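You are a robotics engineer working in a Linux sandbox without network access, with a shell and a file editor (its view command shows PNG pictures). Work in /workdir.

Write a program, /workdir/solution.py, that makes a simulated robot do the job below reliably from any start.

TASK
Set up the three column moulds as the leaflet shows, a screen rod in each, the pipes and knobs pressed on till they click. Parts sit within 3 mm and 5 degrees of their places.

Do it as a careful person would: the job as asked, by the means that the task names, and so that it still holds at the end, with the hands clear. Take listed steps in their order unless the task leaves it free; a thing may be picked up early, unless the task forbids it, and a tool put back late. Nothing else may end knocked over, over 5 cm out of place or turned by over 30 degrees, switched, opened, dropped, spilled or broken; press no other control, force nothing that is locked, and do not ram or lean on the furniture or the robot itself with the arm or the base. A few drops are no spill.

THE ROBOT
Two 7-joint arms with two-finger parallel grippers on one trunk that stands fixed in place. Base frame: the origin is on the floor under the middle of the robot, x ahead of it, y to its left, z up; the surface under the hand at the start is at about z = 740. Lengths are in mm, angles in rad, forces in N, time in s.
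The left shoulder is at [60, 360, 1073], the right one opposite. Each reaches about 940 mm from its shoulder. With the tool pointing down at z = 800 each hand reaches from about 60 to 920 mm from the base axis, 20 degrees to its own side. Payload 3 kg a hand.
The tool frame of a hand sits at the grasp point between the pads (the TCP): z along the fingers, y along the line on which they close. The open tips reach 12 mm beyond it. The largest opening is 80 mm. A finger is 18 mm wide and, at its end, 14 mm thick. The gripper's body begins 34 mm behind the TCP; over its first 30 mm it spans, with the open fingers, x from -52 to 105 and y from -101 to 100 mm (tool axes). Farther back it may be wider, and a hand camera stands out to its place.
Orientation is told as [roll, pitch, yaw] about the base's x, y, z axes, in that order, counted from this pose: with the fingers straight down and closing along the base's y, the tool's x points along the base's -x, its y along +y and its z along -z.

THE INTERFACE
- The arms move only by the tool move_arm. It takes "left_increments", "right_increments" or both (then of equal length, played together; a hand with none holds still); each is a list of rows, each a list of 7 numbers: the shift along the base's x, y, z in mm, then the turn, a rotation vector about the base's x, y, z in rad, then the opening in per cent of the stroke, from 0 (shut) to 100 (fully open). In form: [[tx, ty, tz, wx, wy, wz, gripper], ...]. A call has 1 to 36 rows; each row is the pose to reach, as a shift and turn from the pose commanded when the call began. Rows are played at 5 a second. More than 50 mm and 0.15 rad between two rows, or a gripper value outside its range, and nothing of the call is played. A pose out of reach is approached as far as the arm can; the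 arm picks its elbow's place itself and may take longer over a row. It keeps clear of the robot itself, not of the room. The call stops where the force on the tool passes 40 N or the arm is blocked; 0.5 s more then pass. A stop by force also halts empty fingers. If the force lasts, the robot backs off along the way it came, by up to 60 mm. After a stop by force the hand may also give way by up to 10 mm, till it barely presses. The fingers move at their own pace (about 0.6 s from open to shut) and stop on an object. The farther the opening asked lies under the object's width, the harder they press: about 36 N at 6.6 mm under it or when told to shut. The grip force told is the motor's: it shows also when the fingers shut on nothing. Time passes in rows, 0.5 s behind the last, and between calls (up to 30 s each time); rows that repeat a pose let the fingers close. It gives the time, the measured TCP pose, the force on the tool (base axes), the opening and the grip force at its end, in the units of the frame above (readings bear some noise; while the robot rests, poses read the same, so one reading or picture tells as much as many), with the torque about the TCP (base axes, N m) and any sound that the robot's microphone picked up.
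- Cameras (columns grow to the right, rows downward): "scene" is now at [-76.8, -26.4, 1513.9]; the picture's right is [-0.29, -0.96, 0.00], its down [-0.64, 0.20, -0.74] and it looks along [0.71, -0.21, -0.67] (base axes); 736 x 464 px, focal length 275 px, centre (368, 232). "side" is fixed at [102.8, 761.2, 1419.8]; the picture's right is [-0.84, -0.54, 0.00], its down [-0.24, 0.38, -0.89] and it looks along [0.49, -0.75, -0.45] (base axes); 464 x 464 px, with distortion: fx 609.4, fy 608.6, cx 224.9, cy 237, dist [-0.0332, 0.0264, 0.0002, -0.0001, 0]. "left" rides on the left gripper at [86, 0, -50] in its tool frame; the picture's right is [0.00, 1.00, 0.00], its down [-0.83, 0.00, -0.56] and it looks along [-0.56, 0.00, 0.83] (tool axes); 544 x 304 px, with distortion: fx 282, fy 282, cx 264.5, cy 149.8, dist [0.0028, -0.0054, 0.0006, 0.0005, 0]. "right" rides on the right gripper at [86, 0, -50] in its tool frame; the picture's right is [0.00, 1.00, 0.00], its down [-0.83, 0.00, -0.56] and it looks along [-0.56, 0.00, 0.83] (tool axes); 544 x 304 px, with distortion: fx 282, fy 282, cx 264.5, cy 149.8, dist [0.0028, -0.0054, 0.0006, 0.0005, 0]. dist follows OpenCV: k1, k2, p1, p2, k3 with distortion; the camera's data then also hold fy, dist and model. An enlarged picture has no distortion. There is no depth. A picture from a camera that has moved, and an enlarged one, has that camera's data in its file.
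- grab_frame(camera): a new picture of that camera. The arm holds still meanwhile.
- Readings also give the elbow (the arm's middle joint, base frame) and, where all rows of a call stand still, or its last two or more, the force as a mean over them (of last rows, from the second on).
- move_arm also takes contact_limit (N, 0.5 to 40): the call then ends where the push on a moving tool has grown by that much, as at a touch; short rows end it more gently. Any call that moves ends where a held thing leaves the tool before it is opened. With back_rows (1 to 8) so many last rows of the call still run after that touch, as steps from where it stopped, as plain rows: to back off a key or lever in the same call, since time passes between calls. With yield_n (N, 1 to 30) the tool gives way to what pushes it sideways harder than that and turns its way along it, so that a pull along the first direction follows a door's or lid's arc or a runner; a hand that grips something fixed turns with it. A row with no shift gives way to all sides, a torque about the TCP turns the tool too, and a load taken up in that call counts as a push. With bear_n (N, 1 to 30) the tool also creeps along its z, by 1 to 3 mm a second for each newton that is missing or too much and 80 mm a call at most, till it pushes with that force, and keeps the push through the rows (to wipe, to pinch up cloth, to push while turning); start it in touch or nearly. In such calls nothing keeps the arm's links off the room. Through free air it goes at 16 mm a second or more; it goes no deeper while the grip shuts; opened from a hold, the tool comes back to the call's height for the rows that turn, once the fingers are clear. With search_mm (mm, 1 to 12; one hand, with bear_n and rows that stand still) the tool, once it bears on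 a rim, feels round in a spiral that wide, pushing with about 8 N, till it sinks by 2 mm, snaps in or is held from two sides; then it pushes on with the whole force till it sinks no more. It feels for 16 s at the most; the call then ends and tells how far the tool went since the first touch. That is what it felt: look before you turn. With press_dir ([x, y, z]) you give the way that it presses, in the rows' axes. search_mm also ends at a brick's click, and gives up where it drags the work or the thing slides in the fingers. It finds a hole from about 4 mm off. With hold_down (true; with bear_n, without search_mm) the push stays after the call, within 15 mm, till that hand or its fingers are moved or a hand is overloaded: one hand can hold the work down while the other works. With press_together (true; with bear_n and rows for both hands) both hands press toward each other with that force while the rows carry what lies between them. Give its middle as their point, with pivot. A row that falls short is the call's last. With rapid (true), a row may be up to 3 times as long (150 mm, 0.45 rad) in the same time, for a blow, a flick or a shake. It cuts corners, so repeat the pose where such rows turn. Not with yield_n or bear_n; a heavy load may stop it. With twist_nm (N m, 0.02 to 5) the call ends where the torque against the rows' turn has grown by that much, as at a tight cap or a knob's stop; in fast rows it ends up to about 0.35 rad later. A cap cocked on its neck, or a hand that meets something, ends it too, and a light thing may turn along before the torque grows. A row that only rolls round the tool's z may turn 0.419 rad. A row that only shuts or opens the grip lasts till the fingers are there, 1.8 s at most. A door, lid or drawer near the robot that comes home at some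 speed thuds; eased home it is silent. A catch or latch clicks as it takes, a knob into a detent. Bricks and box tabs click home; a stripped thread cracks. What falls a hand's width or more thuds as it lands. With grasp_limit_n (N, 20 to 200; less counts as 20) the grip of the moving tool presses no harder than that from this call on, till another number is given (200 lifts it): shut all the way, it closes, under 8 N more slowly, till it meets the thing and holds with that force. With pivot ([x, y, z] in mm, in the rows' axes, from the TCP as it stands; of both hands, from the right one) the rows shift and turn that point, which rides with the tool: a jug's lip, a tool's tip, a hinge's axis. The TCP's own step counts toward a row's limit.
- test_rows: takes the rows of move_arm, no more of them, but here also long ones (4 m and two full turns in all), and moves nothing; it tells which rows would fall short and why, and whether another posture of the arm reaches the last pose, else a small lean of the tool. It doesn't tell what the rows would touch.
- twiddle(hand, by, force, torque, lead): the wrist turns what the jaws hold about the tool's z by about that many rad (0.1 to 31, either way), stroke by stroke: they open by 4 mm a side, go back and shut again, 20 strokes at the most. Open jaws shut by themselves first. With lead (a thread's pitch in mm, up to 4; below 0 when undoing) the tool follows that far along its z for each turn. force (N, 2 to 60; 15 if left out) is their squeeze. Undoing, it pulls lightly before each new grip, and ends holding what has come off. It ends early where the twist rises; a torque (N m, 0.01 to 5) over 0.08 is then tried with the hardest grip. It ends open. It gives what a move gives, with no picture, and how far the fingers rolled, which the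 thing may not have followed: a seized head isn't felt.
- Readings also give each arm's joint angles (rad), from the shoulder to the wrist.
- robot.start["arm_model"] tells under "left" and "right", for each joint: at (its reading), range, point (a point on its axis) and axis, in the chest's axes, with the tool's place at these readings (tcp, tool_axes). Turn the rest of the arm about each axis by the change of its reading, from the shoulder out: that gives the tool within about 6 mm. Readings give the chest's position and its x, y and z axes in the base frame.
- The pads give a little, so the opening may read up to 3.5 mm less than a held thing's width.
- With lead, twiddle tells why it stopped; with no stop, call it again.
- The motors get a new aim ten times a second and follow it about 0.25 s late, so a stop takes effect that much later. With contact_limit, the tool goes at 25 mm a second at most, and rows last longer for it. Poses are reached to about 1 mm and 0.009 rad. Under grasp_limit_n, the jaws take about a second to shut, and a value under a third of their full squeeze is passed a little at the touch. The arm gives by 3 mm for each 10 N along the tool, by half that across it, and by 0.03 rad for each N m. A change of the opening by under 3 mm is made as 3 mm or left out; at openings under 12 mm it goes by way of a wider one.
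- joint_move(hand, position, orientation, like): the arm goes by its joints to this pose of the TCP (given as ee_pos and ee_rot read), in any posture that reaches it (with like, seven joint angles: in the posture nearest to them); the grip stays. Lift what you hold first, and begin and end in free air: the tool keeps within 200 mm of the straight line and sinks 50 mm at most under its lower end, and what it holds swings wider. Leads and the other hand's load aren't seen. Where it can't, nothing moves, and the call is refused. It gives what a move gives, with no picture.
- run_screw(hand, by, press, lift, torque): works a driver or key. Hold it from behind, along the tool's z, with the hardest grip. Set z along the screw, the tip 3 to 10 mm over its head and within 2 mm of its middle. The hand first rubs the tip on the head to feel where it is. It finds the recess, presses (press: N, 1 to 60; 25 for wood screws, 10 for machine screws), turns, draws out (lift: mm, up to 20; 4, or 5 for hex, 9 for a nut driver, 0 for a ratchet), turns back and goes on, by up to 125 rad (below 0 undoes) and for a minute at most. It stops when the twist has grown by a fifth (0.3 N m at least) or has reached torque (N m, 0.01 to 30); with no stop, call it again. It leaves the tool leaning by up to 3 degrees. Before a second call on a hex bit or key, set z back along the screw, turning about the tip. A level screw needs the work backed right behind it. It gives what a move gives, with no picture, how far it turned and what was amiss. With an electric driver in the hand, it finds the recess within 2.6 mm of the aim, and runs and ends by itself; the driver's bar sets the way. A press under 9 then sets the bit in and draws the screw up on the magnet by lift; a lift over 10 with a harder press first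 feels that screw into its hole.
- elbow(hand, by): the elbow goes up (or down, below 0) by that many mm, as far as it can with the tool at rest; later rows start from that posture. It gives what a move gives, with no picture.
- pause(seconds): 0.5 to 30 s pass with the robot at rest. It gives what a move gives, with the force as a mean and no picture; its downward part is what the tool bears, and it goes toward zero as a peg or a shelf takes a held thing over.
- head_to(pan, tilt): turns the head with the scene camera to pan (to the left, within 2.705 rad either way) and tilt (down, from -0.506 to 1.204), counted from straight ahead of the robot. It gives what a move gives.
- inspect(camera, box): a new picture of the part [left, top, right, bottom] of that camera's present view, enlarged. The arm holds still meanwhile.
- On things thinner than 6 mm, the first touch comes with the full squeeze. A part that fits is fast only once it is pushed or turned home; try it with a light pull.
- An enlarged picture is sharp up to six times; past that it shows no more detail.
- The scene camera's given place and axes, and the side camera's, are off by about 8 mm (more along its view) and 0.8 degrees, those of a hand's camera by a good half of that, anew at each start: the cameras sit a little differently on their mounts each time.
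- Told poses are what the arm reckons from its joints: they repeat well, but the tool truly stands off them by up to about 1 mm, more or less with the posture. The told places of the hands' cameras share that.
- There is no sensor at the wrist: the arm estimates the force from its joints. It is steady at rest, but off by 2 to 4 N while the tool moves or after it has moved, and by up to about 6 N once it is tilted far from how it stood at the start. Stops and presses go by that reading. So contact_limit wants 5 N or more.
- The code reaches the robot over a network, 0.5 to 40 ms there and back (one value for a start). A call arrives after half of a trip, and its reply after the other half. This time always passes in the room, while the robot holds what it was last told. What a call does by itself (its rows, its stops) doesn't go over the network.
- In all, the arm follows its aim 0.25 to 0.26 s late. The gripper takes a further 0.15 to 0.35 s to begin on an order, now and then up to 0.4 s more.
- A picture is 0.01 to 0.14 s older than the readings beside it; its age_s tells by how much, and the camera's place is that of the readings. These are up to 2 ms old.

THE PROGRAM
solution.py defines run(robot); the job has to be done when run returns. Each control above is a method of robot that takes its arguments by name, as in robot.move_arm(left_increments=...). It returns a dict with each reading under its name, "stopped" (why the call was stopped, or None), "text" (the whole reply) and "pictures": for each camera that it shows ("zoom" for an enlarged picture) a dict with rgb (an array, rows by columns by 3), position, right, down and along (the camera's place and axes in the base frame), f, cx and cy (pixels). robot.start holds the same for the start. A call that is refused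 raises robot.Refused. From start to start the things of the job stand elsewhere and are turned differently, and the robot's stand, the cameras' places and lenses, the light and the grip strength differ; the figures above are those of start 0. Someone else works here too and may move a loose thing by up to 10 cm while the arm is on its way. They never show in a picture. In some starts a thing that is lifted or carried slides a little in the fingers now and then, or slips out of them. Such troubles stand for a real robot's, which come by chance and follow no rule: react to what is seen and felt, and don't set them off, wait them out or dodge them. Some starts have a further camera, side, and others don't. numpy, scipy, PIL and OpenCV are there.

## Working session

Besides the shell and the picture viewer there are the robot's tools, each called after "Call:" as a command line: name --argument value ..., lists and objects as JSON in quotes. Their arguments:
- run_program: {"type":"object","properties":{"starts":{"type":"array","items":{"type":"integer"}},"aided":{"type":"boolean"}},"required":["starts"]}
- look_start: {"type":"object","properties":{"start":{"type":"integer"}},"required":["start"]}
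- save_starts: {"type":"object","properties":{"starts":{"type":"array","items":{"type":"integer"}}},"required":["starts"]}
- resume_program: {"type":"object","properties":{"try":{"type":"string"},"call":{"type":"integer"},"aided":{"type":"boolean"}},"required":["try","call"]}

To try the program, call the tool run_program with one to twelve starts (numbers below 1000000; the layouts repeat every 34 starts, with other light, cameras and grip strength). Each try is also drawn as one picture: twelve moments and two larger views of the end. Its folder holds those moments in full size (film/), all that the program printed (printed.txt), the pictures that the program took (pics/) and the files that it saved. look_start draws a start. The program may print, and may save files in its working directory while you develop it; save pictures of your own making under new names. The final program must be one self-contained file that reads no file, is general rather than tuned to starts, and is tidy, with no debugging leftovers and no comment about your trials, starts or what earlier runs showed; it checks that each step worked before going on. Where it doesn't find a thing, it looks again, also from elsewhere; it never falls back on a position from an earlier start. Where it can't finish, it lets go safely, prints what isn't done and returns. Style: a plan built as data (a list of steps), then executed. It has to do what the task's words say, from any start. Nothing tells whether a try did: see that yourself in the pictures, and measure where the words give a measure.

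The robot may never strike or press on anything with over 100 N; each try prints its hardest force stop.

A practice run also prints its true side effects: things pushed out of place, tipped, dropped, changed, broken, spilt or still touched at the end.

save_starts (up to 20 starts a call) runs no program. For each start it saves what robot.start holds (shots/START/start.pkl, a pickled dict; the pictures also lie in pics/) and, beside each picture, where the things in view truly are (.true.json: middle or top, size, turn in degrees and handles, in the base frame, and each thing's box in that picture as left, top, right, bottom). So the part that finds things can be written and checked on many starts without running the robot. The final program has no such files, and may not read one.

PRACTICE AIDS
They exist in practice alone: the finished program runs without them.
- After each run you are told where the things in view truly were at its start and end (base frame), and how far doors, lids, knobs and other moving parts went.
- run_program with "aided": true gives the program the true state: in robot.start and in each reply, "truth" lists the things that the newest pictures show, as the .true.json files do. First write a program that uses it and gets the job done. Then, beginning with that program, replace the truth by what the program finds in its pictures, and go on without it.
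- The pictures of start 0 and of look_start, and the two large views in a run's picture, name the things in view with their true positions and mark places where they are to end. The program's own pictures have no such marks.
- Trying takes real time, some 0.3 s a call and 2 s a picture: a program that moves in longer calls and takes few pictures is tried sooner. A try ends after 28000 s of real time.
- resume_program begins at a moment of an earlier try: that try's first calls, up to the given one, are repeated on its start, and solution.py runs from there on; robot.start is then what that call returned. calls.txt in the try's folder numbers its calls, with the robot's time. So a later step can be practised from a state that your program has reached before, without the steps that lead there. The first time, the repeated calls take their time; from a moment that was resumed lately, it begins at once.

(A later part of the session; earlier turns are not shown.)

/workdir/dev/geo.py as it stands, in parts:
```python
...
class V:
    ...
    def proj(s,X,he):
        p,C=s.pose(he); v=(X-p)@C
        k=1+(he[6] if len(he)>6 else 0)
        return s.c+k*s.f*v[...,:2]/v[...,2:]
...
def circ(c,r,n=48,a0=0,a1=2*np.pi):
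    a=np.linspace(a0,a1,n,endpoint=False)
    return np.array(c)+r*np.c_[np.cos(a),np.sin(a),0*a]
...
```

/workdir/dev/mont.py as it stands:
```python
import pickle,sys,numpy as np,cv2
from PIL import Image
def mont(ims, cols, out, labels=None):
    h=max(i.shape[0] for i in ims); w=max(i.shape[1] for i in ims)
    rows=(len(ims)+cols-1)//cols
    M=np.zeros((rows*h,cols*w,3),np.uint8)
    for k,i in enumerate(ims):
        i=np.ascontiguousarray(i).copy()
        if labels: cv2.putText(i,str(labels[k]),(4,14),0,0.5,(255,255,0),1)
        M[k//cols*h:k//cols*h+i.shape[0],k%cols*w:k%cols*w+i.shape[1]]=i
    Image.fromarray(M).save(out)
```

View /workdir/pics/m.png

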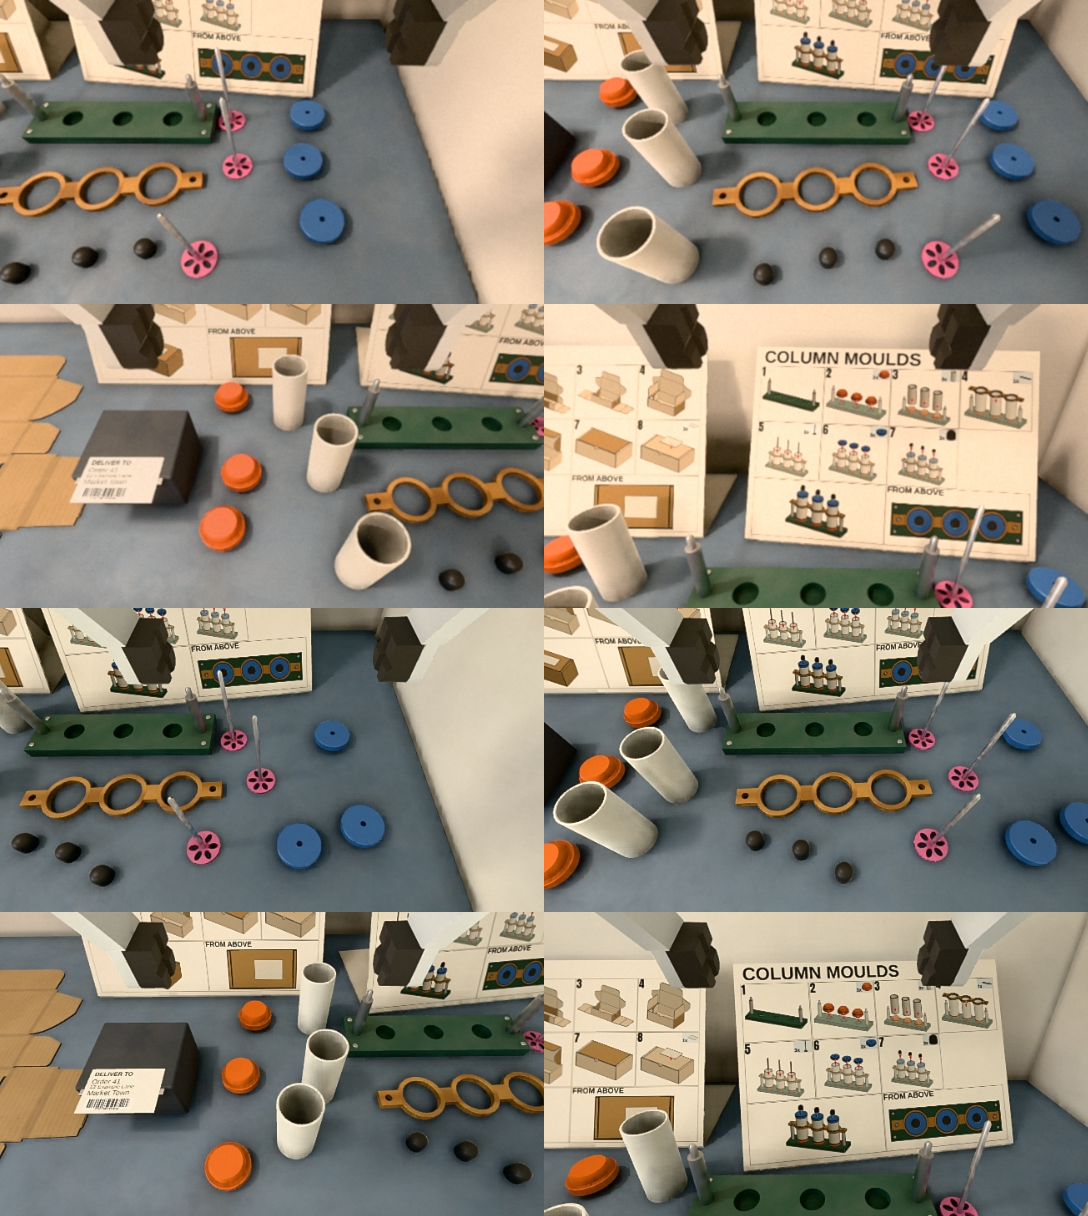

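```bash
cd /workdir; cat > dev/stats2.py <<'E'
import sys; sys.path.insert(0,'dev')
from geo import *
import matplotlib
E
python -c "import matplotlib" ; cat > dev/stats2.py <<'E'
import sys; sys.path.insert(0,'dev')
from geo import *
HE=pickle.load(open('dev/he.pkl','rb'))
def samp(v,X,he):
    uv=v.proj(np.array(X,float),he); h,w=v.im.shape[:2]
    ok=(uv[:,0]>2)&(uv[:,0]<w-2)&(uv[:,1]>2)&(uv[:,1]<h-65)
    return v.im[np.int32(uv[ok,1]+.5),np.int32(uv[ok,0]+.5)]
def grid(x0,x1,y0,y1,z,n=12):
    return np.array([[x,y,z] for x in np.linspace(x0,x1,n) for y in np.linspace(y0,y1,n)])
out={}
for s in HE:
    S=pickle.load(open(f'runs/006_start{s}/shots.pkl','rb')); he=HE[s][:6]
    Vs=[V(q) for q in S[:3]]
    ref=np.median(np.vstack([samp(v,grid(560,860,-700,50,740,40),he) for v in Vs]),axis=0)
    print(s,'table',ref,[np.median(samp(v,grid(560,860,-700,50,740,40),he),axis=0) for v in Vs])
    C={}
    for v in Vs:
        def add(k,X): C.setdefault(k,[]).append(samp(v,X,he))
        for t in v.shot['truth']:
            c=np.array(t['centre']); n=t['name'].split()[-1]; c[2]=740
            if n=='bung': add(n,circ(c+[0,0,34],12)); add(n+'side',circ(c+[0,0,16],28,12,2.4,3.9))
            if n=='lid': add(n,circ(c+[0,0,20],15)); add(n+'side',circ(c+[0,0,13],28,12,2.4,3.9))
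            if n=='knob': add(n,circ(c+[0,0,13],6))
            if n=='rod': add(n,circ(c+[0,0,4],19.5))
            if n=='pipe':
                add('rim',circ(c+[0,0,110],23.6)); add('pipe',np.vstack([circ(c+[0,0,z],20,12,2,4.3) for z in(20,40,60)])); add('bore',circ(c+[0,0,110],14))
            if n=='yoke': add(n,circ(c+[0,0,10],29))
        add('base',grid(792,805,-420,-200,758)); add('table',grid(560,600,-700,50,740,20))
        add('boxtop',grid(740,790,90,185,810)); add('boxfront',grid(693,693,90,185,760)); add('card',grid(620,800,260,300,740)); add('wall',grid(650,800,-810,-810,800))
        add('behind',grid(890,920,80,200,740))
    for k,l in C.items():
        p=np.vstack(l)
        if len(p)==0: continue
        q=np.log((p+6)/(ref+6))
        out.setdefault(k,[]).append(np.c_[q[:,0]-q[:,1],q[:,2]-q[:,1],q.mean(1)])
for k,l in out.items():
    a=np.vstack(l); m=np.array([np.median(x,0) for x in l])
    print('%-9s'%k,'p10',np.percentile(a,10,0).round(2),'p50',np.percentile(a,50,0).round(2),'p90',np.percentile(a,90,0).round(2),'medrange',m.min(0).round(2),m.max(0).round(2))
E
python dev/stats2.py
```

```text
1 table [113. 111. 110.] [array([111., 113., 113.], dtype=float32), array([116., 113., 111.], dtype=float32), array([109. , 103.5,  93. ], dtype=float32)]
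2 table [ 99. 105. 110.] [array([ 93., 102., 109.], dtype=float32), array([107., 113., 118.], dtype=float32), array([98., 99., 95.], dtype=float32)]
3 table [ 99. 115. 127.] [array([ 92., 111., 126.], dtype=float32), array([104., 121., 135.], dtype=float32), array([101., 114., 118.], dtype=float32)]
4 table [105. 112. 115.] [array([103., 112., 117.], dtype=float32), array([105., 111., 115.], dtype=float32), array([113., 112., 106.], dtype=float32)]
6 table [85. 94. 95.] [array([83., 94., 98.], dtype=float32), array([ 88.,  97., 100.], dtype=float32), array([82., 86., 81.], dtype=float32)]
10 table [ 99. 108. 113.] [array([ 94., 104., 111.], dtype=float32), array([104., 113., 120.], dtype=float32), array([100., 105., 103.], dtype=float32)]
11 table [88. 95. 96.] [array([ 90., 101., 104.], dtype=float32), array([88., 95., 98.], dtype=float32), array([80., 82., 74.], dtype=float32)]
14 table [100. 112. 127.] [array([ 91., 105., 122.], dtype=float32), array([110., 121., 138.], dtype=float32), array([107.5, 115. , 123. ], dtype=float32)]
bung      p10 [ 0.64 -1.3  -0.04] p50 [ 0.71 -0.59  0.16] p90 [ 0.85 -0.43  0.27] medrange [ 0.65 -1.34 -0.05] [ 0.86 -0.47  0.25]
bungside  p10 [ 0.18 -1.72 -0.84] p50 [ 0.76 -0.9  -0.38] p90 [ 0.87 -0.22  0.15] medrange [ 0.66 -1.44 -0.58] [ 0.86 -0.62 -0.27]
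rod       p10 [ 0.47  0.1  -0.13] p50 [0.65 0.16 0.26] p90 [0.77 0.22 0.4 ] medrange [0.61 0.15 0.09] [0.7  0.18 0.31]
lid       p10 [-0.52  0.3  -0.21] p50 [-0.42  0.32 -0.1 ] p90 [-0.38  0.35 -0.03] medrange [-0.53  0.3  -0.16] [-0.38  0.35 -0.04]
lidside   p10 [-1.09  0.24 -1.08] p50 [-0.75  0.37 -0.74] p90 [-0.33  0.45 -0.42] medrange [-0.93  0.27 -0.87] [-0.57  0.42 -0.37]
yoke      p10 [ 0.36 -0.8  -0.09] p50 [ 0.4  -0.65  0.11] p90 [ 0.45 -0.53  0.28] medrange [ 0.38 -0.76  0.03] [ 0.42 -0.6   0.16]
rim       p10 [ 0.08 -0.18  0.43] p50 [ 0.11 -0.14  0.68] p90 [ 0.15 -0.11  0.78] medrange [ 0.09 -0.16  0.61] [ 0.15 -0.13  0.72]
pipe      p10 [ 0.09 -0.18  0.19] p50 [ 0.12 -0.14  0.53] p90 [ 0.14 -0.11  0.71] medrange [ 0.09 -0.16  0.42] [ 0.14 -0.11  0.64]
bore      p10 [ 0.12 -0.42 -0.91] p50 [ 0.15 -0.25 -0.26] p90 [ 0.19 -0.18  0.14] medrange [ 0.13 -0.32 -0.5 ] [ 0.19 -0.23 -0.1 ]
knob      p10 [ 0.07 -0.45 -1.48] p50 [ 0.14 -0.24 -0.91] p90 [ 0.21 -0.09 -0.3 ] medrange [ 0.11 -0.37 -1.2 ] [ 0.2  -0.14 -0.82]
base      p10 [-0.29 -0.37 -0.4 ] p50 [-0.22 -0.3  -0.29] p90 [-0.16 -0.27 -0.21] medrange [-0.26 -0.37 -0.37] [-0.18 -0.27 -0.25]
table     p10 [-0.05 -0.01 -0.05] p50 [-0.02  0.01  0.19] p90 [0.02 0.03 0.36] medrange [-0.04  0.    0.16] [-0.01  0.03  0.22]
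boxtop    p10 [ 0.06 -0.11 -0.28] p50 [ 0.08 -0.08 -0.12] p90 [ 0.12 -0.06 -0.02] medrange [ 0.07 -0.11 -0.3 ] [ 0.13 -0.06 -0.04]
boxfront  p10 [ 0.03 -0.13 -0.91] p50 [ 0.1  -0.11  0.59] p90 [ 0.15 -0.01  0.79] medrange [ 0.06 -0.12  0.43] [ 0.15 -0.07  0.79]
card      p10 [-0.02 -0.44  0.27] p50 [ 0.27 -0.36  0.38] p90 [0.31 0.02 0.54] medrange [ 0.26 -0.43  0.31] [ 0.33 -0.28  0.61]
wall      p10 [ 0.11 -0.15  0.5 ] p50 [ 0.13 -0.13  0.59] p90 [ 0.15 -0.11  0.74] medrange [ 0.11 -0.15  0.55] [ 0.15 -0.1   0.76]
behind    p10 [-0.03 -0.02  0.14] p50 [-0.01  0.    0.24] p90 [0.03 0.02 0.49] medrange [-0.03 -0.02  0.17] [0.03 0.02 0.55]Traceback (most recent call last):
  File "<string>", line 1, in <module>
    import matplotlib
ModuleNotFoundError: No module named 'matplotlib'
```

```bash
cd /workdir; cat > dev/stats3.py <<'E'
import sys; sys.path.insert(0,'dev')
from geo import *; from mont import mont
ims=[]
for s in (1,6,14,3):
    S=pickle.load(open(f'runs/006_start{s}/shots.pkl','rb'))
    Vs=[V(q) for q in S[:3]]
    ref=np.median(Vs[0].im[:150].reshape(-1,3),axis=0)
    for v in (Vs[2],Vs[0]):
        q=np.log((cv2.GaussianBlur(v.im,(0,0),1.2)+6)/(ref+6))
        a,b=q[...,0]-q[...,1],q[...,2]-q[...,1]
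        d=(a-b)*.707
        im=cv2.applyColorMap(np.uint8(np.clip((d+.15)/.45,0,1)*255),cv2.COLORMAP_JET)[...,::-1]
        ims.append(cv2.rotate(im,cv2.ROTATE_180))
mont(ims,2,'pics/m.png')
E
python dev/stats3.py
```

```text
(no output)
```

View /workdir/pics/m.png

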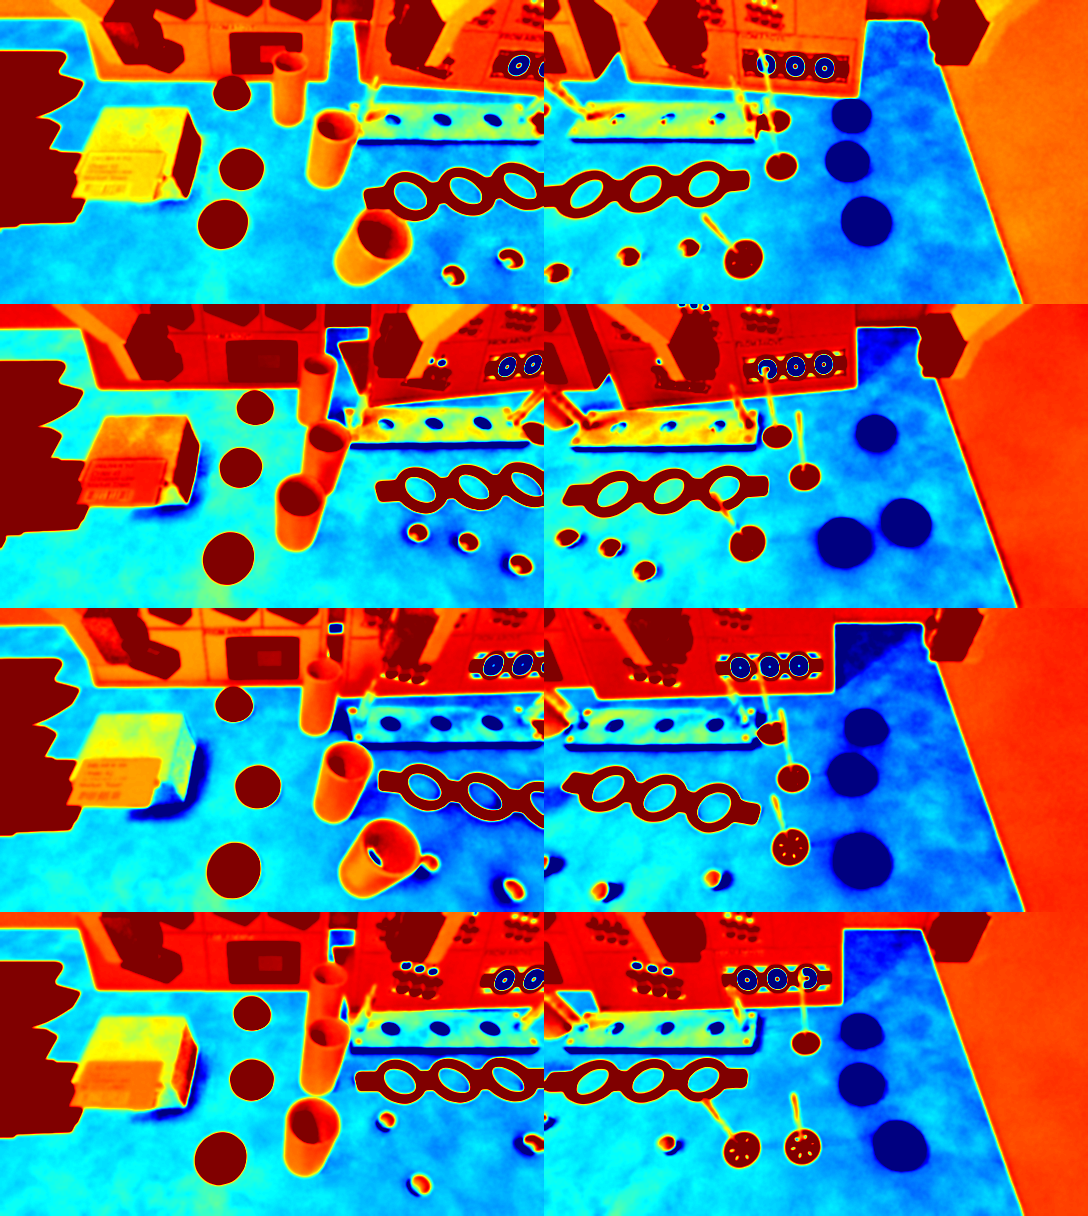

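```bash
cd /workdir; cat > dev/chk2.py <<'E'
import sys; sys.path.insert(0,'dev')
from geo import *
from mont import mont
a=0.596
M=np.array([[0,1,0],[-np.cos(a),0,-np.sin(a)],[-np.sin(a),0,np.cos(a)]]).T
for s in (1,2,3,4):
    S=pickle.load(open(f'runs/006_start{s}/shots.pkl','rb'))
    for q in S[0:12:2]+S[12:]:
        v=V(q); Rt=v.C0@M.T
        print(s,q['tag'],(Rot.from_matrix(Rt@q['R'].T).as_rotvec()*1e3).round(1),(v.p0-Rt@[86.1,0,-50.3]-q['p']).round(2),v.im.shape, q['pic'].get('age_s'))
print(S[0]['pic']['position'],S[0]['pic']['right'])
S=pickle.load(open('runs/004_start0/shots.pkl','rb'))
print([(i,q['tag']) for i,q in enumerate(S)])
ims=[cv2.rotate(q['pic']['rgb'],cv2.ROTATE_180) for q in S if 'yoke' in q['tag']]
if ims: mont(ims,2,'pics/m.png')
E
python dev/chk2.py
```

```text
1 survey [ 0.3 -0.7 -0.4] [0.53 0.38 0.66] (304, 544, 3) 0.04
1 survey [ 0.4 -1.3 -0. ] [0.56 0.32 0.91] (304, 544, 3) 0.033
1 cal [-0.1 -0.5 -0.5] [0.47 0.46 0.63] (307, 544, 3) 0.031
1 cal [ 1.6  0.7 -0.5] [0.41 0.26 0.49] (307, 544, 3) 0.034
1 cal [ 1.9 -0.6  0.6] [0.57 0.24 0.63] (307, 544, 3) 0.047
1 cal [-1.   0.2 -1.4] [0.31 0.38 0.88] (307, 544, 3) 0.03
1 left [ 0.  -0.4 -0.3] [-0.78  0.27  0.63] (304, 544, 3) 0.032
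1 left [-0.6  0.3 -0.9] [-0.65  0.22  0.42] (304, 544, 3) 0.023
2 survey [ 0.2 -1.  -1.3] [-0.65 -0.2   0.89] (304, 544, 3) 0.095
2 survey [ 0.1 -1.3 -1.1] [-0.74 -0.08  1.01] (304, 544, 3) 0.098
2 cal [ 0.1 -1.3 -1.2] [-0.33  0.1   0.71] (307, 544, 3) 0.12
2 cal [ 1.4  0.1 -2.1] [-0.2   0.02  0.54] (307, 544, 3) 0.102
2 cal [-0.1 -0.1 -0.2] [-0.75 -0.11  0.58] (307, 544, 3) 0.117
2 cal [ 0.4 -1.4 -1.3] [-0.8  -0.17  0.77] (307, 544, 3) 0.122
2 left [ 0.4 -0.3 -1.7] [ 0.42 -0.52  0.53] (304, 544, 3) 0.093
2 left [-0.4 -0.4 -2.5] [ 0.23 -0.37  0.57] (304, 544, 3) 0.112
3 survey [0.4 0.3 0.8] [ 0.63 -0.48  0.68] (304, 544, 3) 0.045
3 survey [ 1.3 -0.5 -1.2] [ 0.67 -0.04  0.95] (304, 544, 3) 0.037
3 cal [-0.4 -0.2 -1.2] [ 0.46 -0.42  0.73] (307, 544, 3) 0.049
3 cal [ 1.3  1.6 -0.9] [ 0.55 -0.31  1.12] (307, 544, 3) 0.022
3 cal [ 0.7 -1.4 -0.7] [ 0.65 -0.36  1.11] (307, 544, 3) 0.048
3 cal [-0.4  1.8  0.3] [ 0.59 -0.27  0.91] (307, 544, 3) 0.03
3 left [-0.3 -0.3 -0.5] [-0.48  0.74  0.53] (304, 544, 3) 0.041
3 left [-1.1  1.2  0.8] [-0.59  0.9   0.84] (304, 544, 3) 0.037
4 survey [ 0.2 -1.6 -0.7] [-0.42 -0.65  0.84] (304, 544, 3) 0.028
4 survey [-0.2 -2.  -1.1] [-0.4  -0.81  0.57] (304, 544, 3) 0.037
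4 cal [ 0.  -1.9 -0.8] [-0.6  -0.67  0.66] (307, 544, 3) 0.055
4 cal [ 1.  -0.9 -1.8] [-0.37 -0.21  1.18] (307, 544, 3) 0.051
4 cal [ 0.9 -1.4  0.5] [-0.23 -0.43  0.91] (307, 544, 3) 0.028
4 cal [-1.3 -1.1 -1.7] [-0.75 -0.59  1.13] (307, 544, 3) 0.048
4 left [ 0.3 -1.6 -0.4] [ 0.68 -0.02  0.54] (304, 544, 3) 0.044
4 left [-2.2 -0.1 -0.2] [0.37 0.19 0.62] (304, 544, 3) 0.035
[ 523.4 -561.  1100.8] [0.001 1.    0.   ]
[(0, 'leaf'), (1, 'leaf'), (2, 'leaf'), (3, 'leaf'), (4, 'leaf'), (5, 'leaf'), (6, 'leaf'), (7, 'base'), (8, 'base'), (9, 'base'), (10, 'base'), (11, 'yoke'), (12, 'yoke'), (13, 'yoke'), (14, 'yoke'), (15, 'baseside'), (16, 'baseside'), (17, 'baseside'), (18, 'baseside'), (19, 'rodside'), (20, 'rodside'), (21, 'rodside'), (22, 'lidside'), (23, 'knobside'), (24, 'yokeside'), (25, 'bungside'), (26, 'bungside'), (27, 'pipeside'), (28, 'pipetop'), (29, 'rodtop'), (30, 'lidtop')]
```

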